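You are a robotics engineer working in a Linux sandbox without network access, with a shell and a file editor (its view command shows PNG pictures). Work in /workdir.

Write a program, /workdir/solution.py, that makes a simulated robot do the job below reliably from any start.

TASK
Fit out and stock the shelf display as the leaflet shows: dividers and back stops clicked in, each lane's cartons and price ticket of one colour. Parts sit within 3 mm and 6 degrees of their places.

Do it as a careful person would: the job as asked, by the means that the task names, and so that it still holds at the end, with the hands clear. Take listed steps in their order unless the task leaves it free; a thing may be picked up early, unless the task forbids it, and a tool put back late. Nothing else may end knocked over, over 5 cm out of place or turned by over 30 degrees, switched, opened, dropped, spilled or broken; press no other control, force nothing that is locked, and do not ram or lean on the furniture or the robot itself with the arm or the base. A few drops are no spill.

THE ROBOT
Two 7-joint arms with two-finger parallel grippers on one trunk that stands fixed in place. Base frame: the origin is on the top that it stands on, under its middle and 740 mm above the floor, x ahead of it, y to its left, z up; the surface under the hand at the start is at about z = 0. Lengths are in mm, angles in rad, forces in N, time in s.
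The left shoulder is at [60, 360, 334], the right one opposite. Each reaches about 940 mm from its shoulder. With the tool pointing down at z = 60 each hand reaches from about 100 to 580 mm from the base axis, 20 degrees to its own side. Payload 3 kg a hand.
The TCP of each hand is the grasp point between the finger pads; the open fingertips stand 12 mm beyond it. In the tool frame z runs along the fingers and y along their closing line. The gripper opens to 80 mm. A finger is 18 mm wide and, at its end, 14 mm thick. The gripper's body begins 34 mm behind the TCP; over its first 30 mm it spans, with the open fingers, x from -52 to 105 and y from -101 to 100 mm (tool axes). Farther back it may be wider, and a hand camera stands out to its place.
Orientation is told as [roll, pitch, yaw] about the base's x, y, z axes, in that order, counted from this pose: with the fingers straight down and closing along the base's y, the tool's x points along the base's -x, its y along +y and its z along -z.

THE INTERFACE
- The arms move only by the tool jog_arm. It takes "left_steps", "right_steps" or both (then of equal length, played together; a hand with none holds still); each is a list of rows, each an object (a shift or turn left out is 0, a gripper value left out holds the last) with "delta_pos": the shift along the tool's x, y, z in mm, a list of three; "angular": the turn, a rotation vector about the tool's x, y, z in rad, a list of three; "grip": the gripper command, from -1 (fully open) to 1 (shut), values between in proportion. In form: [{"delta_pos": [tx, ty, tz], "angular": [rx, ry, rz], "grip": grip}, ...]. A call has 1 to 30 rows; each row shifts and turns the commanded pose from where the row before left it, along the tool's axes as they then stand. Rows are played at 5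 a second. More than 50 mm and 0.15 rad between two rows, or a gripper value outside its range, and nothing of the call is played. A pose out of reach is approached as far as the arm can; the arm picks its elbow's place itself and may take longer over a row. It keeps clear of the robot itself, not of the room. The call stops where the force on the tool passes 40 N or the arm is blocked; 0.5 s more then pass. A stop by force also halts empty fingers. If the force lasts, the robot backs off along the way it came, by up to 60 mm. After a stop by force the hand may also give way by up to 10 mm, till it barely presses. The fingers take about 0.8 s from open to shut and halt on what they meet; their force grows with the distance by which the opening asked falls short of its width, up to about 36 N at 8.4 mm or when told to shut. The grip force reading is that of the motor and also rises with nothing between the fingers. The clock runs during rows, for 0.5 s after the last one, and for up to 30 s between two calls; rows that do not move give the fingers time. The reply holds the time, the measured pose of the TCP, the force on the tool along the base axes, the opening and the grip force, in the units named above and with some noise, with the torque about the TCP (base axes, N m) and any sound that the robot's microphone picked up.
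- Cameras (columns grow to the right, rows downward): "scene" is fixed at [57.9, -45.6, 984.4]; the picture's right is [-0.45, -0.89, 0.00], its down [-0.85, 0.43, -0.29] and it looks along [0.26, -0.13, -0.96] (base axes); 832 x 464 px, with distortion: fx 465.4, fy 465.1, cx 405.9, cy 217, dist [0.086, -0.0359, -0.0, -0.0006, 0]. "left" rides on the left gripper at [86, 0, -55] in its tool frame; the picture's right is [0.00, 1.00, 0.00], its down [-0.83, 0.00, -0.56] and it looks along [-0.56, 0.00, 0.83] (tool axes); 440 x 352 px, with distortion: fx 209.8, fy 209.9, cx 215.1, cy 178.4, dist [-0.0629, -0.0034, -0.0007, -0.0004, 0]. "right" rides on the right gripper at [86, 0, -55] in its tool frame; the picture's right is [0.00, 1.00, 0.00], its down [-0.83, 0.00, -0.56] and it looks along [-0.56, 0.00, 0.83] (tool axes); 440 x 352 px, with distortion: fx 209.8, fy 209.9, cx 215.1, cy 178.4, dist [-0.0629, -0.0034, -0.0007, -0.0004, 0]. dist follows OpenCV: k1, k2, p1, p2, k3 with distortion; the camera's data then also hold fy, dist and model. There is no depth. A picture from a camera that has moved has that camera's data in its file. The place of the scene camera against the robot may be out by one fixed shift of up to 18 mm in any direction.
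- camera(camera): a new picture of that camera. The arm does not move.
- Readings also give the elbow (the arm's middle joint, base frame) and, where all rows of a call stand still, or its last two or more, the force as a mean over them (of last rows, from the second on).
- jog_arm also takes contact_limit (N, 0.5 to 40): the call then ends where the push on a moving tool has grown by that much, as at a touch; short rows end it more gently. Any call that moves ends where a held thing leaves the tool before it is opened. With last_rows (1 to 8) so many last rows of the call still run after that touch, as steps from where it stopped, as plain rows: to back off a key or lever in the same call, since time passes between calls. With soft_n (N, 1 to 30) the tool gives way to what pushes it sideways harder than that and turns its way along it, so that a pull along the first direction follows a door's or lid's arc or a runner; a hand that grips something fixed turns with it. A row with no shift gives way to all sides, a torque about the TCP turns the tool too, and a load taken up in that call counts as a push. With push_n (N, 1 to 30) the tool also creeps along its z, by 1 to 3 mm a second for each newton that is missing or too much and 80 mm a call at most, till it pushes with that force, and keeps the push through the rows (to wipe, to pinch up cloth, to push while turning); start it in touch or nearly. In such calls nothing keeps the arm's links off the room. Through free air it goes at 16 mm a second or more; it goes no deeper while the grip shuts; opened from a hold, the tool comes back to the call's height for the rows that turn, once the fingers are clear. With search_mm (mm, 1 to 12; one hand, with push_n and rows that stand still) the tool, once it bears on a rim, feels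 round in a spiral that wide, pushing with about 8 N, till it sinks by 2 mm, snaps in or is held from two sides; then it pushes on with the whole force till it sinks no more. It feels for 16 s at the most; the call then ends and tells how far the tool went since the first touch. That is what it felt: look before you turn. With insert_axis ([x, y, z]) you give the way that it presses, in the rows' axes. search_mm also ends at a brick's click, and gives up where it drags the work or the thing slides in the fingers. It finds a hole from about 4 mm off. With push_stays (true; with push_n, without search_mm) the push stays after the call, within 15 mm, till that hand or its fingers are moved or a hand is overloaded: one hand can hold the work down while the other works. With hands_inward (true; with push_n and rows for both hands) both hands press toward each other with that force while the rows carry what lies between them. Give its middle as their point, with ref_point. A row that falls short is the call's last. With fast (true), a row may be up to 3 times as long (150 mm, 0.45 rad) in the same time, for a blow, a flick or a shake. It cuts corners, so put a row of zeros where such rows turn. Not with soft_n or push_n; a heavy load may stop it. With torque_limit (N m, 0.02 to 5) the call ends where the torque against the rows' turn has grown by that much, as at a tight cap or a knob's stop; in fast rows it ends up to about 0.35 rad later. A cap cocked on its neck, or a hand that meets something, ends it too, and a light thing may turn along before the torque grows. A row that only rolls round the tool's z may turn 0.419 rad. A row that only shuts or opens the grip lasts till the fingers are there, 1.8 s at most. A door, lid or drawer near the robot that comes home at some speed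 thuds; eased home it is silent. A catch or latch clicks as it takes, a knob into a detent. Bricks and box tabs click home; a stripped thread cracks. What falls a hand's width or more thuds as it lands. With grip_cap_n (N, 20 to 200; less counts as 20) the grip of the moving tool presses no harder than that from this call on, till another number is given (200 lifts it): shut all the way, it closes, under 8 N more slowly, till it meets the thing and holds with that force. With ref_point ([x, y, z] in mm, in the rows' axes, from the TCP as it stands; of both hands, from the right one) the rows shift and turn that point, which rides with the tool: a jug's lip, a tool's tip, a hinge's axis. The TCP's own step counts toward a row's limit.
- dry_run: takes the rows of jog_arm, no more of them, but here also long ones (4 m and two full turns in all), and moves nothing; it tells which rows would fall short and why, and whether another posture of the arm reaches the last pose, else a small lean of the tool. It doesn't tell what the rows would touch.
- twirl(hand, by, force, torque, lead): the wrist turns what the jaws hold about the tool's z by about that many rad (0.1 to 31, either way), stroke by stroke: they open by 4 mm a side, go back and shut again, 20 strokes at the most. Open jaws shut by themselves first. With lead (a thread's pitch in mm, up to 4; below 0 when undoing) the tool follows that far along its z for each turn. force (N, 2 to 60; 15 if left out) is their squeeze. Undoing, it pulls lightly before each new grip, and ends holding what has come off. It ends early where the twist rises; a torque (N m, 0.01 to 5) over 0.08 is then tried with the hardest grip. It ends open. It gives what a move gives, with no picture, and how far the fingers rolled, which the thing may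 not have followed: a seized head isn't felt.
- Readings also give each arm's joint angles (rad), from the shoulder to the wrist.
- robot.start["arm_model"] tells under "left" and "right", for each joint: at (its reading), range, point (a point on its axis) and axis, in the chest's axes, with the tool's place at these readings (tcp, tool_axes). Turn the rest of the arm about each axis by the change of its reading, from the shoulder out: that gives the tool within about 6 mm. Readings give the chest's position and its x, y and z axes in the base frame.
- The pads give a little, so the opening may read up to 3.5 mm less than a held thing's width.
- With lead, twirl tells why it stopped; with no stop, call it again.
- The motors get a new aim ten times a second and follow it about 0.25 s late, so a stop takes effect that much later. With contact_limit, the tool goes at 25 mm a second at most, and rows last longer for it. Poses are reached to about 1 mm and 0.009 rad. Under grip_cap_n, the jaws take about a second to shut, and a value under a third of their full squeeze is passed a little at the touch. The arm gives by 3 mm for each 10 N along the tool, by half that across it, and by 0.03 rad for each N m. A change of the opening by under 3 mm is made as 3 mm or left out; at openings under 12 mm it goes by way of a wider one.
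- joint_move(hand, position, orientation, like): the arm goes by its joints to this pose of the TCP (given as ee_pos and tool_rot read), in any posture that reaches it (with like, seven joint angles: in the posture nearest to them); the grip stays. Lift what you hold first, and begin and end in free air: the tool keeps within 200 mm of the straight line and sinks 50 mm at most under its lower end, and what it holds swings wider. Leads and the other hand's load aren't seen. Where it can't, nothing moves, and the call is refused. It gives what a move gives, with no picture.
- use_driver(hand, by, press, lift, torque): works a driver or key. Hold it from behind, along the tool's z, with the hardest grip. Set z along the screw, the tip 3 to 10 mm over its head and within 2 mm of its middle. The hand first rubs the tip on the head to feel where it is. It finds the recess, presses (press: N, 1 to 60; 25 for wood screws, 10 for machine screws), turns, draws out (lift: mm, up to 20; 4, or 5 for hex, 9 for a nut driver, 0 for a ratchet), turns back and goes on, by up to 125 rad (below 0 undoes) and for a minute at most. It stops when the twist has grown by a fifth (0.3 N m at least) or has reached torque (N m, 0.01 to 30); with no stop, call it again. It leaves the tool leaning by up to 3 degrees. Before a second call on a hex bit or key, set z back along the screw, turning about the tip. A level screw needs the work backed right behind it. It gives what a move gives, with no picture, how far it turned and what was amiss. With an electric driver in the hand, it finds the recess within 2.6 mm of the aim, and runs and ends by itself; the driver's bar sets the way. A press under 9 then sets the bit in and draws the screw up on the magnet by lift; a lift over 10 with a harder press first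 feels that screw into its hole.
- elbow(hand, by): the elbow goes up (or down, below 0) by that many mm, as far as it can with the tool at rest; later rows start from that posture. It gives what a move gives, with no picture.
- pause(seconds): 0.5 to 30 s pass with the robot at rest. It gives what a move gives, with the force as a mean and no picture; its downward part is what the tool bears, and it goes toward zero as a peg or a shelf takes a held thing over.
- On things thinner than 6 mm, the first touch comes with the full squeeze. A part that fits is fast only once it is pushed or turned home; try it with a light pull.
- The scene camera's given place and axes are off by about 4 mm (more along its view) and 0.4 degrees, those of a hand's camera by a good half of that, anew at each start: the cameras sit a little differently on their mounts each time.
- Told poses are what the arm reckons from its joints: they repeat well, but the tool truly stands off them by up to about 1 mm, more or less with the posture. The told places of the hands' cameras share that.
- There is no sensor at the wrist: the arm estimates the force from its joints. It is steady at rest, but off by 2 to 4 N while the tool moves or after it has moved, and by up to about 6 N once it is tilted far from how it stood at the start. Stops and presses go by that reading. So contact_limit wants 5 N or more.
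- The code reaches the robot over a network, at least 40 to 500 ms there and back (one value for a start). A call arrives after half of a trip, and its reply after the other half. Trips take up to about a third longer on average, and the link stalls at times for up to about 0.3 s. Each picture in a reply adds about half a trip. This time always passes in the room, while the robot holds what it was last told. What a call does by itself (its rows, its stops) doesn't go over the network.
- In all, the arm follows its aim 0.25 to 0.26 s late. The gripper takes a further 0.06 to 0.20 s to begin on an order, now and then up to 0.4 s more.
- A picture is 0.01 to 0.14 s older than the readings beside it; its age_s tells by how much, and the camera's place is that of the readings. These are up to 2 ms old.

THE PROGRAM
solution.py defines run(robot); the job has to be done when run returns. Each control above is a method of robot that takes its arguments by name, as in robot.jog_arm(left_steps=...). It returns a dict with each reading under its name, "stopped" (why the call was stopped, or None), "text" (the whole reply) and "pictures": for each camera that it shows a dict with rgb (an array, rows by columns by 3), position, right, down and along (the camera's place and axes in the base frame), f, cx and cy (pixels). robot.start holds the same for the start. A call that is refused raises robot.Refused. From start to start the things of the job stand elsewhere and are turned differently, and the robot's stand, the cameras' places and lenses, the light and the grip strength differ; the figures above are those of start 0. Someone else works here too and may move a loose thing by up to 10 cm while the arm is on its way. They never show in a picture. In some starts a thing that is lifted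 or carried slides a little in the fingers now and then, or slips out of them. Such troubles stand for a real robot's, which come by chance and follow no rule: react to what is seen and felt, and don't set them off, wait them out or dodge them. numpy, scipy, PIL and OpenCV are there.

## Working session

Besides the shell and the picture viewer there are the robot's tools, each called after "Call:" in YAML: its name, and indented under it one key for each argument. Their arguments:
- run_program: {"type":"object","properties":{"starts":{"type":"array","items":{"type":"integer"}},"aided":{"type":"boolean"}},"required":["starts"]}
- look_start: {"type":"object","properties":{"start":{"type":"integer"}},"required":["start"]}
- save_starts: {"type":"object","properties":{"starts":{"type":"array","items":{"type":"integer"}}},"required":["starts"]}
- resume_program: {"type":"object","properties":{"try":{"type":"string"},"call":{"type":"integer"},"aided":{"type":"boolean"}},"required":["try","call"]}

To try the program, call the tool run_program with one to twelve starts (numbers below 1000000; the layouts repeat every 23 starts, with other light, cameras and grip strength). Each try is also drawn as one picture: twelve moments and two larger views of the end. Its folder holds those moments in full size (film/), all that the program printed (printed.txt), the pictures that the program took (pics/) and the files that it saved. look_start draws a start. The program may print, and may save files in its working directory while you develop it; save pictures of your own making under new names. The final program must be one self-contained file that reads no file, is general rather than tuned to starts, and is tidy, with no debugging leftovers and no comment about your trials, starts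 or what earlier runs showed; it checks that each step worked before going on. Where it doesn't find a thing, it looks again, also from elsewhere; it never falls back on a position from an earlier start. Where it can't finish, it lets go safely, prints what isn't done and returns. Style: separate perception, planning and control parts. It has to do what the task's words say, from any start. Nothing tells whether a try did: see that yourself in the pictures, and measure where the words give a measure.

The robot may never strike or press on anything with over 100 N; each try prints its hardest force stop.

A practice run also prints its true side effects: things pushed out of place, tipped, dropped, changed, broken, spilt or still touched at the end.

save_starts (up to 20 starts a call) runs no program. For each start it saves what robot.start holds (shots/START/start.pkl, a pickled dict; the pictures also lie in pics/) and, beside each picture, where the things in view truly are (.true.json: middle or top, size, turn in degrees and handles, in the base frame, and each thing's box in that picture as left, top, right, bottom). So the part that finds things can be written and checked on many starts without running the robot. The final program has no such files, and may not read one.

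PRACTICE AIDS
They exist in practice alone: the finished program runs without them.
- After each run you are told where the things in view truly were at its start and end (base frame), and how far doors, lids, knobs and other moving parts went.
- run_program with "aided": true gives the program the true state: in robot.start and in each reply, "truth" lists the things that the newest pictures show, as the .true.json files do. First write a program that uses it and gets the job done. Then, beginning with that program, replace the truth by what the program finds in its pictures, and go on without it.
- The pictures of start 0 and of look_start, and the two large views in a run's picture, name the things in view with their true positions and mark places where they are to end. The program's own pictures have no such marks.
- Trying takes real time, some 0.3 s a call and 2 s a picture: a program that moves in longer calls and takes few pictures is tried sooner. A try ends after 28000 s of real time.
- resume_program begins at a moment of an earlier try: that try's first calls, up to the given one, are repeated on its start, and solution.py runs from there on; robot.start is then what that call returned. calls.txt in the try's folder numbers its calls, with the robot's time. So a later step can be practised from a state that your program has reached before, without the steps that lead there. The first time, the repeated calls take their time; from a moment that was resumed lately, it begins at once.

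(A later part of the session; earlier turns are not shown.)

```bash
cd /workdir && cat src/e_zwatch.py
```

```text
# =============================================================================
# PERCEPTION: keeping up with what moves
# =============================================================================

FOUND = 0.3  # the least score of a part that is found anew
NEIGHBOURHOOD = 150.0
STRAYING = {FENCE: 2.3, TICKET: 2.0, CARTON: 2.3, HEADER: 4.2}  # a leaning part seems shifted as far as its top is
FREE_STANDING = [(STOP, "purple")] + [(CARTON, colour) for colour in LANE_COLOURS]


@dataclass
class Sighting(Fit):
    """A part's fit, how well the colours bear it out (0 for white parts), and a score from all the evidence."""
    tint: float
    score: float

    def is_above(self, match):
        return self.seen >= ENOUGH_EDGES and self.match >= match

    def is_below(self, match):
        return self.seen >= ENOUGH_EDGES and self.match < match

    def is_gone(self):
        return self.is_below(0.25) and self.tint <= 0


class Watch:
    """Keeps what is known of the workplace in step with new pictures."""

    def __init__(self, place):
        self.place = place

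    def locate(self, part, views, doubt, free=False, turned=np.eye(4)):
        """Fits a part near its known pose; only a `free` fit changes its height and its tilt."""
        kind, where, others = part.kind, part.pose @ turned, self.place.things([part])
        doubts = (doubt, doubt, 2 * doubt / kind.size[:2].max(), min(doubt, 4.0), *[min(doubt / 35, 0.12)] * 2)
        count = 6 if free else 3
        for _ in range(4 if free else 1):
            found = fit(part.edges, kind.boxes, where, views, doubts[:count], ALL_MOVES[:count], others)
            where, is_steady = found.pose, not differ(kind, where, found.pose, 1.0, 0.03)
            if is_steady:
                break
        where = right_way_up(views, part, where, others)
        tint = 0.0 if part.colour == "white" else agreement(views, kind, part.colour, where, others)
        trust = 0.64 if part.colour == "white" else ramp(tint, 0, 0.5)
        match = found.match * (1 - 0.25 * (kind is TICKET) * ramp(where[2, 2], -0.3, -0.7))  # they seldom land on their heads
        return Sighting(where, match, found.seen, tint, trust * match * found.seen / (found.seen + 60))

    def review(self, part, views, doubt=1.5):
        """A sighting of a part as it is thought to rest, unless it is seen much better in some other way."""
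        kind, near = part.kind, self.locate(part, views, doubt)
        ends = [np.eye(4)] + [kind.upside_down] * (kind is TICKET and not is_upright(part.pose))
        leans = (0.0, -0.22, 0.22) if kind in (FENCE, TICKET) else (0.0,)
        far = [self.locate(part, views, 2.5 if lean else 7.0, True, end @ pose(turn=rot_x(lean)))
               for end in ends for lean in leans]
        if kind is TICKET and is_upright(part.pose) and len(views) > 1:
            far += [self.locate(part, views, 7.0, True, toppled(kind, side)) for side in (-1, 1)]
        is_propped = differ(kind, part.pose, self.place.settled(kind, part.pose), 3.0, 0.25)
        lead = 0.0 if is_propped else 0.06 if stands_free(part) and len(views) > 1 else 0.15
        far = [one for one in far if one.beats(near, lead) and self.place.could_rest(part, one.pose)]
        if part.seat and kind in (FENCE, TICKET) and len(views) > 1:
            caught = [self.locate(part, views, 2.5, turned=caught_on_end(kind, side)) for side in (-1, 1)]
            far += [one for one in caught if one.beats(near, 0.04) and one.seen >= 3 * ENOUGH_EDGES]
        return max(far, key=lambda one: one.match, default=near)

    def note_leaning(self, views):
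        """Checks whether the free-standing parts rest squarely, or lean on something."""
        for part in filter(stands_free, list(self.place.parts)):
            self._accept(part, self.review(part, views).pose)

    def locate_board(self, board, views, doubt):
        """A board's pose as these pictures give it, its height included; None if they show that it is not there."""
        place, where, fixed = self.place, self.place.boards[board], self.place.fixtures(board)
        if board is not BASE and not fixed:
            return where
        model, others = place.model(board), place.things([board] + fixed)
        near, far = (fit(*model, where, views, (by, by, by / 120, 0.8), LEVEL_MOVES, others) for by in (1.5, doubt))
        found = far if far.match > 1.15 * near.match else near
        if found.seen < 2 * ENOUGH_EDGES:
            return where
        if found.match < (0.4 if len(views) > 1 else 0.3):
            return None
        place.move(board, found.pose)
        return found.pose

    def _find_board(self, board, views):
        """Looks all over for a board that someone has moved; a holder is known by the coloured parts in its clips."""
        place, before = self.place, self.place.boards[board]
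        if board is BASE:
            return find_base(views)
        guesses = [where @ like @ inverse(part.pose) @ before for part in place.fixtures(board) if part.colour != "white"
                   for _, where in find_loose(views, part.kind, part.colour, part.kind.rests[:1], place.holder_height, Boxes())
                   for like in part.kind.likenesses]
        return find_holder(place.model(board), [guess for guess in guesses
                                                if np.all(np.array(apart(before, guess)) < (150, 1.5))], views)

    def locate_held(self, part, held, view, lead):
        """A part's pose in the tool's frame. It counts as having slid down if that matches better by `lead`."""
        (x, y, z), tcp, where = view.tool[:3, :3].T, view.tool[:3, 3], view.tool @ held
        others = self.place.things()

        def fitted(guess, direction, *doubts):
            moves = np.array([[*direction, 0, 0, 0], [0, 0, 0, *y], [*np.cross(y, direction), 0, 0, 0], [*y, 0, 0, 0],
                              [0, 0, 0, *x], [0, 0, 0, *z]])
            return fit(part.edges, part.kind.boxes, guess, [view], (*doubts, 0.8, 0.012, 0.012), moves, others, tcp)

        across, down = unit(np.cross(y, apply(where, part.kind.middle) - view.eye)), unit(y * y[2] - Z)
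        still = fitted(where, across, 1.5, 0.02, 0.9)
        if still.seen < ENOUGH_EDGES or others.blocks(view.eye, apply(where, part.kind.skin[0])).mean() > 0.5:
            return held
        slid = [fitted(shifted(where, by * down), down, 4.0, 0.15, 0.9) for by in (3, 10, 17)]
        slid.append(fitted(where, across, 3.0, 0.25, 1.5))
        slid = [one for one in slid if one.match > still.match + lead and one.beats(still, 0.0)
                and part.kind.boxes.at(one.pose).distance(apply(view.tool, PAD_POINTS)).min() < 0]
        return inverse(view.tool) @ max(slid, key=lambda one: one.match, default=still).pose

    def locate_offered(self, part, where, view, giving):
        """The pose of a part that the other hand holds out."""
        return fit(part.edges, part.kind.boxes, where, [view], (3, 3, 0.03, 3, 0.03, 0.03), ALL_MOVES, giving).pose

    def surprises(self, view, point):
        """Spots near a point where a picture misses a free-standing part, or shows one where none is known."""
        place = self.place
        spots = [part.middle() for part in place.parts
                 if stands_free(part) and is_near(part.middle(), point) and self.locate(part, [view], 4.0).is_gone()]
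        known = Boxes.joined(part.boxes() for part in place.parts).grown(6.0)
        rest = view.without(known)
        known += (LEAFLET_BOXES.at(place.leaflet) + BASE_BULK.at(place.base) + FOOT_ROOM).grown(15.0)
        for _, colour in FREE_STANDING:
            patches = cv2.morphologyEx((rest.votes(colour) > 0.8).astype(np.uint8), cv2.MORPH_OPEN, np.ones((7, 7)))
            _, _, stats, centres = cv2.connectedComponentsWithStats(patches)
            for area, centre in zip(stats[1:, cv2.CC_STAT_AREA], centres[1:]):
                spot = view.at_height(centre, 30.0)
                size = area * (np.linalg.norm(spot - view.eye) / view.focal[0]) ** 2
                if (size > 700 and is_near(spot, point) and place.is_open_ground(spot)
                        and not known.blocks(view.eye, spot[None])[0]):
                    spots.append(spot)
        return spots

    def update(self, views, point):
        """Goes by pictures from several sides of a point: finds the boards and the parts there anew."""
        place = self.place
        for board, before in list(place.boards.items()):
            if self.locate_board(board, views, 8.0) is None and (where := self._find_board(board, views)) is not None:
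                place.move(board, where)
                place.homes[board] = place.boards[board] @ inverse(before) @ place.homes[board]
        sightings = {part: self.review(part, views, 6.0 if part.is_loose() else 1.5)
                     for part in place.parts if is_near(part.middle(), point, 90.0)}
        for part, found in sightings.items():
            if found.is_above(0.45):
                self._accept(part, found.pose, not is_near(part.middle(), point) or found.seen < 2 * ENOUGH_EDGES)
        doubtful = {part: found for part, found in sightings.items() if found.is_gone() or found.is_below(due_match(part))}
        unseen = [part for part in place.parts
                  if stands_free(part) and not (part in sightings and sightings[part].seen >= ENOUGH_EDGES)]
        for part in self._search(views, doubtful, unseen):
            if part in doubtful and doubtful[part].is_gone() and doubtful[part].is_below(0.15):
                place.lose(part)

    def _accept(self, part, where, is_rough=False):
        """Notes a part where it is seen; one that needs no click and stands well within an open seat counts as seated."""
        place, kind = self.place, part.kind
        if part.seat and not has_strayed(kind, part.pose, where, is_rough):
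            return
        settled = place.settled(kind, where)
        place.note(part, where if differ(kind, where, settled, 1.8, 0.06) else settled)
        for seat in [] if kind.clicks else place.open_seats(SEATS):
            home = place.base @ seat.pose
            if part in place.candidates(seat):
                if kind.rim and has_foot_in(home, where):
                    where = leaning_in(home, kind, where)
                    place.note(part, where)
                if not differ(kind, home, where, 0.8 * STRAYING[kind], 0.055):
                    place.note(part, home, seat)

    def _search(self, views, doubtful, unseen):
        """Looks for lost, doubtful and unseen parts wherever no other is known; returns those that were not found."""
        place, sought = self.place, self.place.lost + list(doubtful) + unseen
        for kind, colour in sorted({(part.kind, part.colour) for part in sought}, key=lambda one: (-one[0].size.sum(), one[1])):
            owners = [part for part in sought if (part.kind, part.colour) == (kind, colour)]
            may_have_fallen = any(part not in unseen for part in owners)
            for score, where in Watch(place.without(doubtful))._strangers(views, kind, colour, may_have_fallen)[:len(owners)]:
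                part = min(owners, key=lambda one: misplacement(kind, one.pose, where)[0] + 500 * (one in unseen))
                if score > max(1.3 * doubtful[part].score if part in doubtful else 0.0, FOUND + 0.1 * (part in unseen)):
                    owners.remove(part)
                    sought.remove(part)
                    self._accept(part, where)
        return sought

    def _strangers(self, views, kind, colour, may_have_fallen):
        """Scores and poses of the parts of a kind that the pictures show besides the known ones, the surest first."""
        place = self.place
        alike = Boxes.joined(part.boxes() for part in place.parts if part.colour == colour).grown(2.0)
        masked = [view.without(alike + LEAFLET_TILES.at(place.leaflet) if colour == "white" else alike) for view in views]
        masked = [view.filled(colour) for view in masked] if kind is TICKET else masked
        flat = [where for _, where in find_loose(masked, kind, colour, kind.rests, place.floor_at, place.things())[:4]]
        found = [self.review(Part(kind, colour, where), views) for where in flat + place.sockets(kind) * may_have_fallen]
        for spot in likely_spots(masked, colour, place.is_open_ground(MAP_POINTS)) if may_have_fallen else ():
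            found += [self.review(Part(kind, colour, where), views) if kind is TICKET else
                      self.locate(Part(kind, colour, where), views, 4.0, free=True)
                      for where in tumbled_poses(masked, kind, colour, spot, place.solid())]
        stranger = Part(kind, colour, None)
        return separate([(one.score, one.pose) for one in found
                         if place.could_rest(stranger, one.pose) and place.is_open_ground(apply(one.pose, kind.middle))], kind)


def right_way_up(views, part, where, others):
    """A block's outline leaves open which end is its top: the upper one, unless its print tells otherwise."""
    kind = part.kind
    if len(kind.likenesses) == 1 or kind is TICKET:
        return where
    lead = print_lead(views, kind, part.colour, where, others) if kind.heading and abs(where[2, 2]) < 0.9 else where[2, 2]
    return where @ kind.upside_down if lead < -0.02 else where


def caught_on_end(kind, side):
    """How a flat part stands in its slot when one of its corners has stayed on the slot's end wall."""
    tilt = np.arcsin(kind.rim / (kind.size[0] - 3))
    return pose((side * (2 + kind.size[2] * tilt / 2), 0, kind.size[0] * np.sin(tilt) / 2), rot_y(-side * tilt))


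def toppled(kind, side):
    """How a flat part lies when it has fallen across the top of its slot."""
    return pose((kind.rim + kind.size[1] / 2) * Z, rot_x(side * QUARTER)) @ pose(-kind.middle)


def has_foot_in(home, where):
    """Whether a flat part is seen to stand nearer to its slot than it could outside the slot's walls."""
    return np.all(np.abs((inverse(home) @ where)[:3, 3]) < (2.5, 5.5, 2.5)) and where[2, 2] > 0.93 and abs(where[2, 0]) < 0.07


def leaning_in(home, kind, where):
    """The pose of a flat part with its top where it is seen, and its hidden foot in its slot."""
    _, across, height = apply(inverse(home) @ where, 2 * kind.middle)
    return home @ pose(turn=rot_x(-np.arctan2(across, height)))


def due_match(part):
    """How well a part should match to be trusted where it is; white parts and stops show poorly in their sockets."""
    if part.is_loose() or part.kind is TICKET:
        return 0.45
    return 0.0 if part.colour == "white" or part.kind is STOP else 0.3 if part.seat else 0.45


def stands_free(part):
    return (part.kind, part.colour) in FREE_STANDING and not part.seat


def is_near(spot, point, more=0.0):
    return np.linalg.norm((spot - point)[:2]) < NEIGHBOURHOOD + more


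def has_strayed(kind, home, where, is_rough):
    """Whether a part that is seen at this pose has left its place, or leans in it."""
    return differ(kind, home, where, *((4.2, 0.14) if is_rough or kind.clicks else (STRAYING[kind], 0.09)))


def differ(kind, a, b, distance, angle):
    """Whether two poses of a part lie farther apart than this."""
    return bool(np.any(np.array(misplacement(kind, a, b)) > (distance, angle)))
```

```bash
cd /workdir && W=170 dev/tx.sh 51 95 0 70 | head -40; cat src/c_edges.py
```

```text
 24 41.2 SURVEYED ('blue', 'orange', 'green') 20 [328 -40.8 0 -19.6 0.]
 24 41.2 CARRY front slots [240.3 -90.4 7 -19.6 0.] -> [223 -100.4 7 -19.5 0.] rest cost 1.7
 take left c0.6 w34 o39.0 tip[0 0 2.] lean0 n2 h140 q[0.7 0.1 0.5 2.4 -0 0.7 -2.3]
 leave left c0.8 w34 o39.0 tip[0 0 2.] lean0 n2 h140 q[0.7 0.1 0.6 2.4 -0.1 0.7 -2.2]
 31 85.4 base [0.4 -1.7 -1.6 0 0 -0.4] m0.47 n786
 33 93.2 base [2.9 2.2 -0.2 0 0 0.2] m0.37 n444
 37 99.0 shut 33.8 28.1 [-1.1 -1.9 2.5] 
 44 111.4 base [1.1 -2 -2.6 0 0 -0.2] m0.49 n789
 44 111.4 CARRY divider [268.5 307.6 8 -85 0.] -> [216.7 -19 7 -19.4 0.] seat cost 2.2
 take right c1.2 w7 o21.0 tip[0 7 31.] lean0 n2 h140 q[0.7 0.7 0.7 1.5 -0.5 1.1 -1.7]
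 leave right c0.9 w7 o21.0 tip[0 7 31.] lean0 n2 h140 q[0.8 -0.3 0.4 2.7 0.2 0.7 -3.4]
 52 126.8 locate5 divider [268.5 307.6] [0.3 -2.1 0 0 0 0.3] m0.96 n136 t0.0 v1 
 52 126.8 locate5 divider [268.5 307.6] [0.3 -2.1 0 0 0 0.3] m0.96 n136 t0.0 v1 
 54 134.3 locate3 divider [266.5 307.1] [-0.2 -0.3 0 0 0 -0.] m0.92 n136 t0.0 v1 
 54 134.3 locate3 divider [266.5 307.1] [-0.1 -0.2 0 0 0 -0.] m0.94 n272 t0.0 v2 
 59 141.4 shut 7.0 27.7 [1.2 1.3 1.5] 
 67 155.2 held [-0.2 0.2 0.2 -0.1 -0.1 0.2] [0.68, 0.57, 0.33, 0.68] 
 67 155.2 base [0.3 0.2 0.3 0 0 0.] m0.76 n1033
 69 163.1 held [-0 0 0.4 -0 0.1 -0.1] [0.93, 0.92, 0.44, 0.93] 
 69 163.1 base [-0.3 0.4 0.3 0 0 0.] m0.73 n650


# =============================================================================
# PERCEPTION: pictures, and fitting edge models to them
# =============================================================================

# Cues say how the inside of an edge differs from its outside, as weights on log R, G, B; the fourth number says
# how much an edge counts that differs in some other way.
CUE = {"dark": (-0.33, -0.34, -0.33, 0), "light": (0.33, 0.34, 0.33, 0), "grey": (-1.0, 0.0, 1.0, 0),
       "white": (-0.3, 0.3, 0.9, 0), "shaded": (-0.3, 0.3, 0.9, 0.8), "purple": (0.5, -1.5, 1.0, 0),
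       "blue": (-1.0, 0.0, 1.0, 0), "green": (-1.0, 1.4, -0.4, 0), "orange": (1.5, -1.0, -0.5, 0),
       "yellow": (0.2, 0.8, -1.0, 0)}
PROFILE_STEP = 0.5
ENOUGH_EDGES = 30
PALM_SLOPE = 0.71  # in a hand's picture the palm begins this many focal lengths below the centre


class Edges:
    """Points on a model's edges, with the normals of the two faces that meet there.

    An edge is looked for where it is the model's outline; a crease also where it borders a face that looks up.
    The edge of something printed has opposite normals, like that of a sheet."""

    FIELDS = ("point", "along", "first", "second", "cue", "crease")

    def __init__(self, point, along, first, second, cue, crease):
        self.point, self.along, self.first, self.second = point, along, first, second
        self.cue, self.crease = cue, crease

    @staticmethod
    def line(a, b, first, second, cue, step=2.5, crease=False, inset=1.0):
        a, b = np.array(a, float), np.array(b, float)
        length = np.linalg.norm(b - a)
        count = max(1, int(round(length / step)))
        share = (inset + (np.arange(count) + 0.5) / count * (length - 2 * inset)) / length
        same = [np.tile(np.asarray(v, float), (count, 1)) for v in (unit(b - a), unit(first), unit(second), CUE[cue])]
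        return Edges(a + share[:, None] * (b - a), *same, np.full(count, crease))

    @staticmethod
    def prism(profile, half_width, cue, step=2.5):
        """A counter-clockwise (y, z) profile drawn out along x."""
        profile = np.array(profile, float)
        sides = np.roll(profile, -1, 0) - profile
        normals = unit(np.stack([0 * sides[:, 0], sides[:, 1], -sides[:, 0]], 1))
        lines = []
        for k, (corner, side, normal) in enumerate(zip(profile, sides, normals)):
            found = [([x, *corner], [x, *(corner + side)], normal, x * X) for x in (-half_width, half_width)]
            if normals[k - 1] @ normal < 0.9 and np.cross(normals[k - 1], normal)[0] > 0:
                found.append(([-half_width, *corner], [half_width, *corner], normal, normals[k - 1]))
            lines += [Edges.line(*entry, cue, step, crease=True) for entry in found]
        return Edges.joined(lines)

    @staticmethod
    def joined(sets):
        sets = list(sets)
        return Edges(*(np.concatenate([getattr(s, key) for s in sets]) for key in Edges.FIELDS))

    def __len__(self):
        return len(self.point)

    def __add__(self, other):
        return Edges.joined([self, other])

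    def __getitem__(self, which):
        return Edges(*(getattr(self, key)[which] for key in Edges.FIELDS))

    def at(self, where):
        turn = where[:3, :3].T
        return Edges(apply(where, self.point), self.along @ turn, self.first @ turn, self.second @ turn,
                     self.cue, self.crease)


def ramp(value, low, high):
    return np.clip((value - low) / (high - low), 0, 1)


# How well a pixel fits each colour: u = log(R/G), v = log(B/G), light is measured against the bench's.
WOOD = np.array([0.19, -0.30])
COLOURS = {
    "wood": lambda u, v, light: ramp(np.hypot(u - WOOD[0], v - WOOD[1]), 0.2, 0.12),
    "blue": lambda u, v, light: ramp(v + 0.3 * u, 0.08, 0.22) * ramp(u + 0.25 * v, 0.14, 0.04),
    "purple": lambda u, v, light: ramp(v + u, 0.25, 0.45) * ramp(u, -0.02, 0.08) * ramp(v, 0.05, 0.2),
    "green": lambda u, v, light: ramp(u, 0.1, -0.12) * ramp(v, -0.1, -0.22) * ramp(v + u, -0.85, -0.7) ** (u > -0.2),
    "yellow": lambda u, v, light: ramp(v, -0.65, -0.95) * ramp(u, -0.2, -0.05) * ramp(u, 0.36, 0.26),
    "orange": lambda u, v, light: ramp(u, 0.28, 0.39) * ramp(v, -0.28, -0.4),
    "grey": lambda u, v, light: ramp(np.hypot(u + 0.06, v - 0.06), 0.3, 0.2),
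    "white": lambda u, v, light: ramp(np.hypot(u, v), 0.22, 0.12) * ramp(light, 0.6, 0.95),
}


class View:
    """A hand camera's picture, with the camera's pose and how the robot stood."""

    def __init__(self, picture, hand=None, opening=FULL_OPENING, joints=None):
        self.rgb = np.ascontiguousarray(picture["rgb"])
        self.smooth = cv2.GaussianBlur(self.rgb.astype(np.float32), (0, 0), 0.6)
        left, _, right = np.linalg.svd(np.array([picture["right"], picture["down"], picture["along"]], float).T)
        self.camera = pose(picture["position"], left @ right)
        self.focal = np.array([picture["f"], picture.get("fy", picture["f"])], float)
        self.centre = np.array([picture["cx"], picture["cy"]], float)
        self.lens = np.array(picture.get("dist", np.zeros(5)), float)
        self.hand, self.opening, self.joints, self.tool = hand, opening, joints, None
        self.depth = np.full(self.rgb.shape[:2], np.inf, np.float32)
        self._tints, self._shares, self._votes = None, {}, {}

    @property
    def eye(self):
        return self.camera[:3, 3]

    def pixels(self, points):
        """Where points appear; those behind the camera or far outside its field land outside the picture."""
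        local = (np.asarray(points, float) - self.eye) @ self.camera[:3, :3]
        flat = local[..., :2] / np.maximum(local[..., 2:], 1.0)
        x, y = flat[..., 0], flat[..., 1]
        r2 = np.minimum(x * x + y * y, 2.2)
        k1, k2, p1, p2, k3 = self.lens
        tangential = np.stack([2 * p1 * x * y + p2 * (r2 + 2 * x * x), p1 * (r2 + 2 * y * y) + 2 * p2 * x * y], -1)
        radial = 1 + k1 * r2 + k2 * r2 ** 2 + k3 * r2 ** 3
        return (flat * radial[..., None] + tangential * (r2 < 2.2)[..., None]) * self.focal + self.centre

    def rays(self, pixels):
        pixels = np.asarray(pixels, float)
        flat = cv2.undistortPointsIter(((pixels - self.centre) / self.focal).reshape(-1, 1, 2), np.eye(3), self.lens,
                                       None, None, (cv2.TERM_CRITERIA_COUNT, 20, 0)).reshape(pixels.shape)
        return unit(np.concatenate([flat, np.ones(flat.shape[:-1] + (1,))], -1)) @ self.camera[:3, :3].T

    def at_height(self, pixels, z):
        """The points at height z that the pixels show."""
        rays = self.rays(pixels)
        return self.eye + rays * (z - self.eye[2]) / np.minimum(rays[..., 2:], -1e-3)

    def paint(self, image, outline, value=1.0, origin=(0, 0)):
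        """Fills the convex hull of some points in an image whose first pixel is the picture's `origin`."""
        corners = np.clip(self.pixels(outline) - origin, -3000, 3000)
        hull = cv2.convexHull(np.round(corners * 8).astype(np.int32))
        cv2.fillConvexPoly(image, hull, float(value), cv2.LINE_8, 3)

    def mount_at(self, mount):
        """Sets the camera on its tool, and notes how far it sees before the robot is in its way."""
        self.camera = self.tool @ mount
        rays = self.rays(np.indices(self.depth.shape)[::-1, 2::4, 2::4].transpose(1, 2, 0))
        spheres = np.vstack([np.column_stack([sphere_places(hand, self.joints[hand]), 1.1 * SPHERES[:, 3]])
                             [(SPHERE_LINK < HAND_LINK - 1) | (hand != self.hand)] for hand in HANDS])
        depth = free_sight(self.eye, rays[..., None, :], spheres[:, :3], spheres[:, 3]).astype(np.float32)
        self.depth = cv2.resize(depth, self.depth.shape[::-1], interpolation=cv2.INTER_NEAREST)
        for outline in finger_boxes(self.opening).grown(0.7).at(self.tool).corners():
            self.paint(self.depth, outline, np.linalg.norm(outline.mean(0) - self.eye))
        self.depth[int(self.centre[1] + PALM_SLOPE * self.focal[1]):] = 0

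    def without(self, boxes):
        """The same view with these boxes blanked out."""
        blanked = copy.copy(self)
        blanked.depth = self.depth.copy()
        for outline in boxes.corners():
            if ((outline - self.eye) @ self.camera[:3, 2]).min() > 5:
                self.paint(blanked.depth, outline, 0.0)
        return blanked

    def shows(self, points, others=None, border=3):
        """Which points lie in the picture, hidden neither by the robot nor by the other boxes."""
        pixels = self.pixels(points)
        seen = ((pixels > border) & (pixels < np.array(self.rgb.shape[1::-1]) - 1 - border)).all(-1)
        seen &= (points - self.eye) @ self.camera[:3, 2] > 15
        column, row = np.round(pixels[seen]).astype(int).T
        seen[seen] = np.linalg.norm(points[seen] - self.eye, axis=-1) < self.depth[row, column]
        if others is not None:
            seen[seen] = ~others.blocks(self.eye, points[seen])
        return seen

    def share(self, colour):
        """For each pixel how well it fits a colour, once the picture is balanced on the bench's wood."""
        if self._tints is None:
            log = np.log(self.smooth + 6)
            tint, light = log[..., ::2] - log[..., 1:2], self.smooth[..., 1]
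            some, wood = tint[::3, ::3], WOOD
            for _ in range(3):
                near = np.linalg.norm(some - wood, axis=-1) < 0.15
                wood = (some[near].sum(0) + 300 * WOOD) / (near.sum() + 300)
            tint = tint + (WOOD - wood).astype(np.float32)
            self._tints = tint[..., 0], tint[..., 1], light / np.median(np.append(light[::3, ::3][near], 90))
        if colour not in self._shares:
            self._shares[colour] = COLOURS[colour](*self._tints).astype(np.float32)
        return self._shares[colour]

    def votes(self, colour):
        """For each pixel: 1 for the colour and for print within it, -1 for the bench, little for the rest."""
        if colour not in self._votes:
            share, wood = cv2.morphologyEx(self.share(colour), cv2.MORPH_CLOSE, np.ones((5, 5))), self.share("wood")
            outlines, _ = cv2.findContours((share > 0.5).astype(np.uint8), cv2.RETR_EXTERNAL, cv2.CHAIN_APPROX_SIMPLE)
            share = np.maximum(share, cv2.drawContours(np.zeros_like(share), outlines, -1, 1.0, -1) * (1 - wood))
            self._votes[colour] = share - (1 - share) * (0.25 + 0.75 * wood)
        return self._votes[colour] * np.isinf(self.depth)

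    def filled(self, colour):
        """The same view with each patch of a colour filled out to its hull, as a ticket is within its narrow border."""
        votes, square, filled = self.votes(colour), np.ones((3, 3)), copy.copy(self)
        patches = cv2.dilate((votes > 0.3).astype(np.uint8), square)
        for outline in cv2.findContours(patches, cv2.RETR_EXTERNAL, cv2.CHAIN_APPROX_SIMPLE)[0]:
            cv2.fillConvexPoly(patches, cv2.convexHull(outline), 1)
        filled._votes = {colour: np.maximum(votes, 2 * cv2.erode(patches, square).astype(np.float32) - 1)}
        return filled

    def share_at(self, colour, points):
        return sampled(self.share(colour), self.pixels(points))


def free_sight(eye, rays, middles, radii):
    """How far rays of unit length get before they pass through one of the spheres."""
    along = (rays * (middles - eye)).sum(-1)
    return np.where((along > 0) & (((middles - eye) ** 2).sum(-1) - along ** 2 < radii ** 2), along, np.inf).min(-1)


def sampled(image, pixels, how=cv2.INTER_LINEAR):
    grid = np.asarray(pixels, np.float32).reshape(-1, pixels.shape[-2], 2)
    found = cv2.remap(image, grid[..., 0], grid[..., 1], how, borderMode=cv2.BORDER_REPLICATE)
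    return found.reshape(pixels.shape[:-1] + image.shape[2:])


class Traces:
    """How strongly a picture shows an edge across each visible point of a model, at each offset in pixels."""

    def __init__(self, view, edges, others=None, reach=6.0):
        to_eye = unit(view.eye - edges.point)
        facing = np.stack([(edges.first * to_eye).sum(1), (edges.second * to_eye).sum(1)], 1)
        is_printed = (edges.first * edges.second).sum(1) < -0.99
        outline = (facing.max(1) > np.where(is_printed, 0.3, 0.03)) & (facing.min(1) < 0)
        upward = np.stack([edges.first[:, 2], edges.second[:, 2]], 1)
        crease = edges.crease & (facing.min(1) >= 0) & (upward.max(1) > 0.45)
        self.index = np.nonzero(outline | crease)[0]
        self.index = self.index[view.shows(edges.point[self.index], others)]
        edges, crease = edges[self.index], crease[self.index]
        first_shown = np.where(crease, upward[self.index].argmax(1), facing[self.index].argmax(1))[:, None] == 0
        self.view, self.point = view, edges.point
        self.offsets = np.arange(-reach, reach + 1e-6, PROFILE_STEP)
        self.pixel = view.pixels(edges.point)
        along = unit(view.pixels(edges.point + 0.3 * edges.along) - self.pixel)
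        self.across = along[:, ::-1] * [1, -1]
        if not len(edges):
            self.strength = self.slope = np.zeros((0, len(self.offsets)))
            return
        shown = np.where(first_shown, edges.first, edges.second)
        other = np.where(first_shown, edges.second, edges.first)
        inward = unit(shown * (shown * other).sum(1, keepdims=True) - other)
        side = ((view.pixels(edges.point + 0.3 * inward) - self.pixel) * self.across).sum(1)
        self.across *= np.where(side > 0, -1.0, 1.0)[:, None]

        wide = np.arange(-reach - 1.5, reach + 1.5 + 1e-6, PROFILE_STEP)
        line = self.pixel[:, None] + wide[None, :, None] * self.across[:, None]
        profile = sum(sampled(view.smooth, line + k * along[:, None], cv2.INTER_CUBIC) for k in (-1.2, 0, 1.2)) / 3
        self.slope = np.linalg.norm(profile[:, 4:-2] - profile[:, 2:-4], axis=-1)
        contrast = self.slope / (np.linalg.norm(profile[:, 3:-3], axis=-1) + 40)
        log = np.log(np.maximum(profile, 0) + 12)
        agrees = ((log[:, :-6] - log[:, 6:]) * edges.cue[:, None, :3]).sum(-1)
        same_hue = crease & (np.abs(edges.cue[:, :3].sum(1)) < 0.1)
        gate = np.clip(agrees / 0.14, np.maximum(0.5 * same_hue, edges.cue[:, 3])[:, None], 1)
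        self.strength = gate * contrast ** 2 / (contrast ** 2 + 0.05 ** 2)

    def __len__(self):
        return len(self.index)

    def nearest(self, spread):
        """Offset and strength of the best edge near each point."""
        slope, rows = self.slope, np.arange(len(self))
        peak = np.zeros(slope.shape, bool)
        peak[:, 1:-1] = (slope[:, 1:-1] >= slope[:, :-2]) & (slope[:, 1:-1] > slope[:, 2:])
        merit = peak * self.strength * np.sqrt(slope) * np.exp(-0.5 * (self.offsets / spread) ** 2)
        k = np.clip(merit.argmax(1), 1, slope.shape[1] - 2)
        low, middle, high = slope[rows, k - 1], slope[rows, k], slope[rows, k + 1]
        nudge = np.clip(0.5 * (low - high) / np.minimum(low - 2 * middle + high, -1e-6), -0.5, 0.5)
        return self.offsets[k] + nudge * PROFILE_STEP, self.strength[rows, k] * peak[rows, k]

    def merit(self, offsets):
        """The summed strength for each row of offsets."""
        blurred = cv2.GaussianBlur(self.strength, (7, 1), 1.5) if len(self) else self.strength
        column = np.clip(np.round((offsets - self.offsets[0]) / PROFILE_STEP).astype(int) + 1, 0, len(self.offsets) + 1)
        return np.pad(blurred, ((0, 0), (1, 1)))[np.arange(len(self)), column].sum(-1)

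    def matched(self, tolerance=1.0):
        offset, strength = self.nearest(tolerance)
        return strength * np.exp(-0.5 * (offset / tolerance) ** 2)

    def sensitivity(self, pivot):
        """Pixels across the edge for each mm of shift and each rad of turn about the pivot: shape (points, 6)."""
        shift = np.stack([((self.view.pixels(self.point + 0.1 * axis) - self.pixel) * self.across).sum(1) / 0.1
                          for axis in np.eye(3)], 1)
        return np.hstack([shift, np.cross(self.point - pivot, shift)])


def robust_weights(offset, strength, spread):
    return strength / (1 + (offset / (0.6 * spread)) ** 2) ** 2


def moved(where, change, pivot=None):
    """The pose after a shift and a turn (six numbers, base axes) about a pivot."""
    pivot = where[:3, 3] if pivot is None else pivot
    return pose(pivot + change[:3]) @ pose(turn=rot_of(change[3:])) @ pose(-pivot) @ where


FLAT_MOVES = np.eye(6)[[0, 1, 5]]
LEVEL_MOVES = np.eye(6)[[0, 1, 5, 2]]
ALL_MOVES = np.eye(6)[[0, 1, 5, 2, 3, 4]]


@dataclass
class Fit:
    """A fitted pose, the share of the model's edges that the pictures bear out, and how many were in view."""
    pose: np.ndarray
    match: float
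    seen: int

    def beats(self, other, lead):
        """Whether it matches better by this lead, and not merely by hiding edges."""
        return self.seen >= ENOUGH_EDGES and self.match * min(self.seen / max(other.seen, 1), 1) >= other.match + lead


def fit(edges, body, guess, views, doubt, moves=FLAT_MOVES, others=Boxes(), pivot=None):
    """Moves a model till its edges lie on the pictures'; `doubt` is how far the guess may be off along each move."""
    doubt, amount = np.array(doubt, float), np.zeros(len(moves))
    pivot = apply(guess, edges.point.mean(0)) if pivot is None else pivot
    views = [view for view in views if view.shows(apply(guess, edges.point[::7])).any()]

    def traced(reach):
        where = moved(guess, amount @ moves, pivot)
        placed, blocking = edges.at(where), others + body.at(where)
        for view in views:
            traces = Traces(view, placed, blocking, reach(view))
            yield traces, traces.sensitivity(pivot + (amount @ moves)[:3]) @ moves.T

    if not views:
        return Fit(guess, 0.0, 0)
    found = list(traced(lambda view: np.ceil(3 + 1.5 * doubt[0] * view.focal[0] / np.linalg.norm(pivot - view.eye))))
    slopes = np.vstack([slope for _, slope in found] + [np.zeros(len(moves))])
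    steps = np.clip(np.ceil(doubt * np.percentile(np.abs(slopes), 80, axis=0) / 1.5), 1, 9).astype(int)
    trials = grid_of(*[np.linspace(-1, 1, 2 * n + 1) if k < 3 else [0.0] for k, n in enumerate(steps)])
    merit = sum(traces.merit((trials * doubt) @ slope.T) for traces, slope in found)
    amount = trials[(merit * (1 - 0.06 * (trials ** 2).sum(1))).argmax()] * doubt
    for spread in (2.5, 1.8, 1.2, 1.0):
        square, pull = np.diag(4 / doubt ** 2), -4 * amount / doubt ** 2
        for traces, slope in traced(lambda view: 5):
            offset, strength = traces.nearest(spread)
            weight = robust_weights(offset, strength, spread)
            square, pull = square + slope.T @ (slope * weight[:, None]), pull + slope.T @ (weight * offset)
        amount += np.linalg.solve(square, pull)
    matched = np.concatenate([traces.matched() for traces, _ in traced(lambda view: 3)])
    return Fit(moved(guess, amount @ moves, pivot), matched.sum() / max(len(matched), 10), len(matched))
```

```bash
cd /workdir && grep -n "def rough_mount" -B25 -A75 src/e_finding.py | head -150; grep -n "def marks" -A14 src/e_workplace.py; cat > /tmp/m.py <<'E'
exec(open('dev/load.py').read())
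for r in (49,50,51):
  for d in sorted(glob.glob(f'/workdir/runs/0{r}_*')):
    s=int(d.split('start')[-1])
    try: st=states((r,s))
    except Exception as e: print(r,s,'no'); continue
    tr=open(d+'/trace.txt').read().split('\n')
    import re
    z={'left':[],'right':[]}; h=None; mm={'left':[],'right':[]}
    for l in tr:
        m=re.search(r'leave (left|right)',l)
        if m: h=m.group(1)
        m=re.search(r' base \[([^\]]*)\] m([\d.]+) n(\d+)',l)
        if m and h and int(m.group(3))<2600:
            z[h].append(float(m.group(1).split()[2])); mm[h].append(float(m.group(2)))
    print(r,s,*[f"{h} n{len(z[h])} z {np.percentile(z[h],[10,50,90]).round(1)} m {np.percentile(mm[h],[10,50]).round(2)}" for h in HANDS if z[h]])
E
python3 /tmp/m.py
```

```text
4-# PERCEPTION: finding the bench, the kit and the cameras' true places
5-# =============================================================================
6-
7-MAP_STEP = 4.0
8-MAP_POINTS = np.stack(np.meshgrid(np.arange(-120, 900, MAP_STEP), np.arange(-1300, 640, MAP_STEP), [0.0],
9-                                  indexing="ij"), -1)[:, :, 0]
10-
11-
12-def from_above(views, colour, z=0.0):
13-    """For each view a map of the colour on a level plane; NaN where the view does not show it."""
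14-    points = MAP_POINTS + z * Z
15-    return np.array([np.where(view.shows(points), view.share_at(colour, points), np.nan) for view in views])
16-
17-
18-def bench_ends(views):
19-    """How far the bench's wood is seen to reach ahead and to the right."""
20-    wood = (np.nan_to_num(from_above(views, "wood")).max(0) > 0.6).astype(np.uint8)
21-    wood = cv2.morphologyEx(wood, cv2.MORPH_OPEN, np.ones((7, 7), np.uint8))
22-    _, labels, stats, _ = cv2.connectedComponentsWithStats(wood)
23-    wood = np.isin(labels, 1 + np.nonzero(stats[1:, cv2.CC_STAT_AREA] > 1500)[0])
24-    if not wood.any():
25-        return 0.0, 0.0
26-    return MAP_POINTS[wood.sum(1) > 25, 0, 0].max(initial=0.0), MAP_POINTS[0, wood.sum(0) > 25, 1].min(initial=0.0)
27-
28-
29:def rough_mount(view, told):
30-    """A hand camera's place on its tool, from where a picture shows the finger pads."""
31-    view.camera, view.depth[:] = view.tool @ told, np.inf
32-    traces = Traces(view, pad_edges(view.opening).at(view.tool), reach=20)
33-    trials = grid_of(np.arange(-6.5, 6.6, 0.5), np.arange(-6.5, 6.6, 0.5), np.arange(-9, 11.1, 1.0))
34-    slope = -traces.sensitivity(view.eye)[:, :3] @ view.camera[:3, :3]
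35-    return told @ pose(trials[traces.merit(trials @ slope.T).argmax()])
36-
37-
38-def calibrate(views, mounts, marks, others=Boxes(), pads=4.0):
39-    """The cameras' mounts that make all views agree on the finger pads and on marks given as (edges, pose)."""
40-    doubt = np.concatenate([[2.5, 2.5, 3.5, 0.005, 0.005, 0.005]] * 2 + [[3, 3, 0.03]] * len(marks))
41-    change = np.zeros(len(doubt))
42-
43-    def mount(hand):
44-        own = change[6 * HANDS.index(hand):][:6]
45-        return mounts[hand] @ pose(own[:3], rot_of(own[3:]))
46-
47-    for spread in (3, 2.5, 2, 1.5, 1.2, 1):
48-        square, pull = np.diag(1 / doubt ** 2), -change / doubt ** 2
49-        for view in views:
50-            view.camera, depth = view.tool @ mount(view.hand), view.depth
51-            view.depth = np.full_like(depth, np.inf)
52-            found = [(Traces(view, pad_edges(view.opening).at(view.tool), reach=5), None)]
53-            view.depth = depth
54-            for k, (edges, where) in enumerate(marks):
55-                placed = edges.at(moved(where, change[12 + 3 * k:][:3] @ FLAT_MOVES))
56-                found.append((Traces(view, placed, others, reach=5), k))
57-            for traces, k in found:
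58-                slope, first = np.zeros((len(traces), len(doubt))), 6 * HANDS.index(view.hand)
59-                slope[:, first:first + 6] = -traces.sensitivity(view.eye) @ np.kron(np.eye(2), view.camera[:3, :3])
60-                offset, strength = traces.nearest(spread)
61-                weight = robust_weights(offset, strength, spread)
62-                if k is None:
63-                    weight *= pads / sum(other.hand == view.hand for other in views)
64-                else:
65-                    slope[:, 12 + 3 * k:15 + 3 * k] = traces.sensitivity(marks[k][1][:3, 3]) @ FLAT_MOVES.T
66-                    weight *= 40 / (weight.sum() + 80)
67-                square, pull = square + slope.T @ (slope * weight[:, None]), pull + slope.T @ (weight * offset)
68-        change += np.linalg.solve(square, pull)
69-    return {hand: mount(hand) for hand in HANDS}
70-
71-
72-def best_places(views, inside, around, yaws, z, count=1):
73-    """The best poses of a flat grey shape; it and the wood round it are given as boxes."""
74-    maps = from_above(views, "grey", z)
75-    vote = (np.nansum(2 * maps - 1, 0) / np.maximum(np.isfinite(maps).sum(0), 1)).astype(np.float32)
76-    cells = np.arange(-60, 61) * MAP_STEP
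77-    cells = grid_of(cells, cells, [0.0]).reshape(len(cells), len(cells), 3)
78-    scores = []
79-    for yaw in yaws:
80-        shape, whole = (boxes.at(flat_pose(0, 0, yaw)).distance(cells).min(-1) <= 0 for boxes in (inside, around))
81-        rim = whole & ~shape
82-        scores.append(cv2.filter2D(vote, -1, shape / shape.sum() - rim / rim.sum(), borderType=cv2.BORDER_CONSTANT))
83-    scores, found = np.array(scores), []
84-    for _ in range(count):
85-        k, i, j = np.unravel_index(scores.argmax(), scores.shape)
86-        found.append(flat_pose(*MAP_POINTS[i, j, :2], yaws[k]))
87-        scores[:, max(i - 25, 0):i + 25, max(j - 25, 0):j + 25] = -9
88-    return found
89-
90-
91-def find_base(views):
92-    plate = BASE_BOXES[:1]
93-    rough = best_places(views, plate, plate.grown(14), np.arange(36) * np.pi / 36, PLATE, 2)
94-    views = sorted(views, key=lambda view: -view.shows(apply(rough[0], BASE_EDGES.point)).sum())[:5]
95-    fits = [fit(BASE_EDGES[::4], BASE_BOXES, guess @ turn, views, (8, 8, 0.06))
96-            for guess in rough for turn in (np.eye(4), HALF_TURN)]
97-    best = max(fits, key=lambda found: found.match)
98-    return best.pose if best.match > 0.25 else None
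99-
100-
101-def find_leaflet(views):
102-    """The leaflet's pose, and the lanes' colours from left to right as its view from above shows them."""
103-    rough = best_places(views, Boxes.spanning((-210, 210, 0, 24, -1, 1)), Boxes.spanning((-240, 240, -20, 24, -1, 1)),
104-                        np.linspace(-0.4, 0.4, 21) - np.pi / 2, 0.0, 3)
202:    def marks(self):
203-        """Things that stand flat and sharp enough to calibrate the cameras on."""
204-        return ([(BASE_EDGES[::2] if board is BASE else holder_model(board)[0], where) for board, where in self.boards.items()]
205-                + [(part.edges, part.pose) for part in self.parts if part.kind is CARTON and part.pose[2, 2] > 0.999])
49 71 left n24 z [-0.3  0.   0.3] m [0.58 0.68] right n16 z [-0.6 -0.4 -0. ] m [0.62 0.68]
49 72 left n31 z [-0.3  0.   0.3] m [0.61 0.69] right n14 z [0.  0.3 0.5] m [0.62 0.68]
49 73 left n8 z [-0.4  0.   0.2] m [0.59 0.64] right n34 z [-0.6 -0.2  0.1] m [0.59 0.68]
49 74 left n24 z [-0.5 -0.2 -0. ] m [0.61 0.67] right n25 z [-0.5 -0.2  0.1] m [0.56 0.62]
49 76 left n20 z [-0.2 -0.   0.3] m [0.59 0.68] right n21 z [-0.3 -0.1  0.2] m [0.65 0.7 ]
49 77 left n19 z [-0.4 -0.2  0.1] m [0.57 0.66] right n26 z [-0.3  0.   0.2] m [0.62 0.7 ]
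49 78 left n16 z [-0.5 -0.2 -0.1] m [0.59 0.66] right n32 z [-0.4 -0.1  0.3] m [0.59 0.64]
49 79 left n13 z [-0.7 -0.5 -0.2] m [0.58 0.65] right n31 z [-0.5 -0.2  0.2] m [0.59 0.64]
49 80 left n16 z [-0.2  0.3  0.5] m [0.6  0.66] right n24 z [-0.1  0.1  0.4] m [0.57 0.68]
49 82 left n16 z [-0.2 -0.1  0.2] m [0.55 0.68] right n27 z [-0.6 -0.3  0. ] m [0.47 0.56]
50 83 left n27 z [-0.5 -0.2  0.1] m [0.65 0.72] right n19 z [-0.4 -0.1  0. ] m [0.6  0.68]
50 84 left n15 z [-0.6 -0.4 -0.1] m [0.46 0.6 ] right n32 z [-0.5 -0.2 -0. ] m [0.64 0.69]
50 85 left n33 z [-0.1  0.2  0.5] m [0.59 0.69] right n19 z [-0.3  0.2  0.3] m [0.67 0.74]
50 86 left n13 z [-0.6 -0.3  0.1] m [0.52 0.56] right n36 z [-0.3 -0.   0.3] m [0.54 0.62]
50 87 left n31 z [-0.7 -0.4  0. ] m [0.59 0.66] right n15 z [-0.6 -0.4  0.4] m [0.6  0.66]
50 88 left n23 z [-0.3  0.   0.3] m [0.59 0.69] right n20 z [-0.4  0.   0.4] m [0.65 0.7 ]
50 89 left n3 z [-0.3 -0.1  0.5] m [0.6  0.62] right n42 z [-0.3 -0.1  0.2] m [0.59 0.7 ]
50 90 left n23 z [-0.7 -0.4 -0.1] m [0.55 0.62] right n20 z [-0.8 -0.4 -0.1] m [0.59 0.67]
50 91 left n27 z [-0.4 -0.2  0.1] m [0.63 0.7 ] right n14 z [-0.3  0.   0.3] m [0.62 0.68]
50 92 left n48 z [-0.1  0.   0.4] m [0.52 0.61] right n20 z [-0.3  0.1  0.3] m [0.31 0.55]
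51 100 left n18 z [-0.5 -0.3 -0.2] m [0.63 0.7 ] right n28 z [-0.7 -0.2  0.2] m [0.59 0.66]
51 101 left n14 z [-0.8 -0.6 -0.3] m [0.62 0.7 ] right n36 z [-0.6 -0.2 -0. ] m [0.6  0.64]
51 150 left n24 z [-0.8 -0.5 -0. ] m [0.17 0.68] right n16 z [-0.6 -0.3 -0.2] m [0.68 0.74]
51 93 left n22 z [-0.2  0.5  0.7] m [0.52 0.62] right n22 z [-0.8 -0.4 -0.1] m [0.59 0.67]
51 94 left n25 z [-0.6 -0.2  0.1] m [0.57 0.63] right n17 z [-0.1  0.1  0.4] m [0.67 0.72]
51 95 left n61 z [-2.9 -1.6 -0.2] m [0.4  0.59] right n15 z [-0.3 -0.1  0.3] m [0.66 0.73]
51 96 left n9 z [-0.7 -0.5 -0.1] m [0.58 0.64] right n32 z [-0.1  0.2  0.6] m [0.57 0.65]
51 97 left n23 z [-0.3  0.   0.2] m [0.58 0.64] right n20 z [-0.5 -0.2  0.1] m [0.56 0.62]
51 98 left n30 z [-0.5 -0.2  0. ] m [0.57 0.62] right n10 z [-0.1  0.2  0.5] m [0.59 0.66]
51 99 left n21 z [0.  0.3 0.7] m [0.63 0.69] right n19 z [-0.4 -0.2  0. ] m [0.61 0.67]
```

```bash
cd /workdir && cat > /tmp/a95.py <<'E'
exec(open('dev/load.py').read())
ims=[]
for key in ((51,95),(51,94)):
    R=Run(key); rig=R.rig; fin=dict(rig.mount)
    for h,x in zip(HANDS,R.first):
        rig.reply=x['read']; v=rig.view(h,x)
        r=rough_mount(v,rig.told_mount[h])
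        print(key,h,'rough',D(inverse(rig.told_mount[h])@r),'final',D(inverse(rig.told_mount[h])@fin[h]))
        for m in (r,fin[h]):
            v.camera=v.tool@m; v.depth[:]=np.inf
            t=Traces(v,pad_edges(v.opening).at(v.tool),reach=3); print('  match',t.matched().mean().round(2))
            if key[1]==95 and h=='left': ims.append(draw(v,[t],sc=5,crop=(60,380,180,340)))
save(ims,1)
E
python3 /tmp/a95.py; grep -n "def pad_edges" -A22 src/*.py
```

```text
(51, 95) left rough [-0. -2. 11.  0.  0.  0.] final [ 1.75 -0.94  3.97 -0.44 -0.18  0.1 ]
  match 0.0
  match 0.0
(51, 95) right rough [-0.5 -0.  -3.   0.   0.   0. ] final [-0.85 -0.21 -2.66 -0.28  0.19  0.02]
  match 0.94
  match 0.98
(51, 94) left rough [0.5 0.5 1.  0.  0.  0. ] final [ 0.56  0.04  1.21 -0.24 -0.04  0.02]
  match 0.95
  match 0.96
(51, 94) right rough [ 2. -1. -4.  0.  0.  0.] final [ 1.82 -0.48 -3.94  0.12  0.2   0.1 ]
  match 0.87
  match 0.96
src/d_models.py:61:def pad_edges(opening):
src/d_models.py-62-    """The outline of the dark finger pads, in the tool's frame."""
src/d_models.py-63-    lines = []
src/d_models.py-64-    for side in (-1, 1):
src/d_models.py-65-        corners = [(x, 0.3 + side * (opening / 2 + y), z) for x, y, z in
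src/d_models.py-66-                   ((-9.0, 2, -5.4), (-9.0, 8.36, -5.4), (8.6, 9.44, -4.5), (8.6, 9.27, 9.5), (8.6, 1.5, 9.5))]
src/d_models.py-67-        faces = ((-Z, -X), (-Z, side * Y), (X, side * Y), (X, Z))
src/d_models.py-68-        lines += [Edges.line(a, b, *pair, "dark", step=1.5) for a, b, pair in zip(corners, corners[1:], faces)]
src/d_models.py-69-    return Edges.joined(lines)
src/d_models.py-70-
src/d_models.py-71-
src/d_models.py-72-def leaflet_model():
src/d_models.py-73-    """The outline of the leaning A3 sheet and of its view from above, and the room that its stand takes."""
src/d_models.py-74-    lines = []
src/d_models.py-75-    for (left, right, low, high), cue in (((-210, 210, 0, 297), "grey"), (LEAFLET_PLAN, "dark")):
src/d_models.py-76-        corners = [(left, high, 0), (left, low, 0), (right, low, 0), (right, high, 0)]
src/d_models.py-77-        for a, b, side in zip(corners, corners[1:], (-X, -Y, X)):
src/d_models.py-78-            lines.append(Edges.line(a, b, Z, side, cue, crease=True, step=6))
src/d_models.py-79-    boxes = Boxes.spanning((-212, 212, 0, 300, -12, 2)).at(LEAFLET_SHEET)
src/d_models.py-80-    boxes += Boxes.spanning(*[(-212, 212, 10 + 0.577 * high, 215, 0, high) for high in (70, 140, 210)])
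src/d_models.py-81-    return Edges.joined(lines).at(LEAFLET_SHEET), boxes
src/d_models.py-82-
src/d_models.py-83-
```

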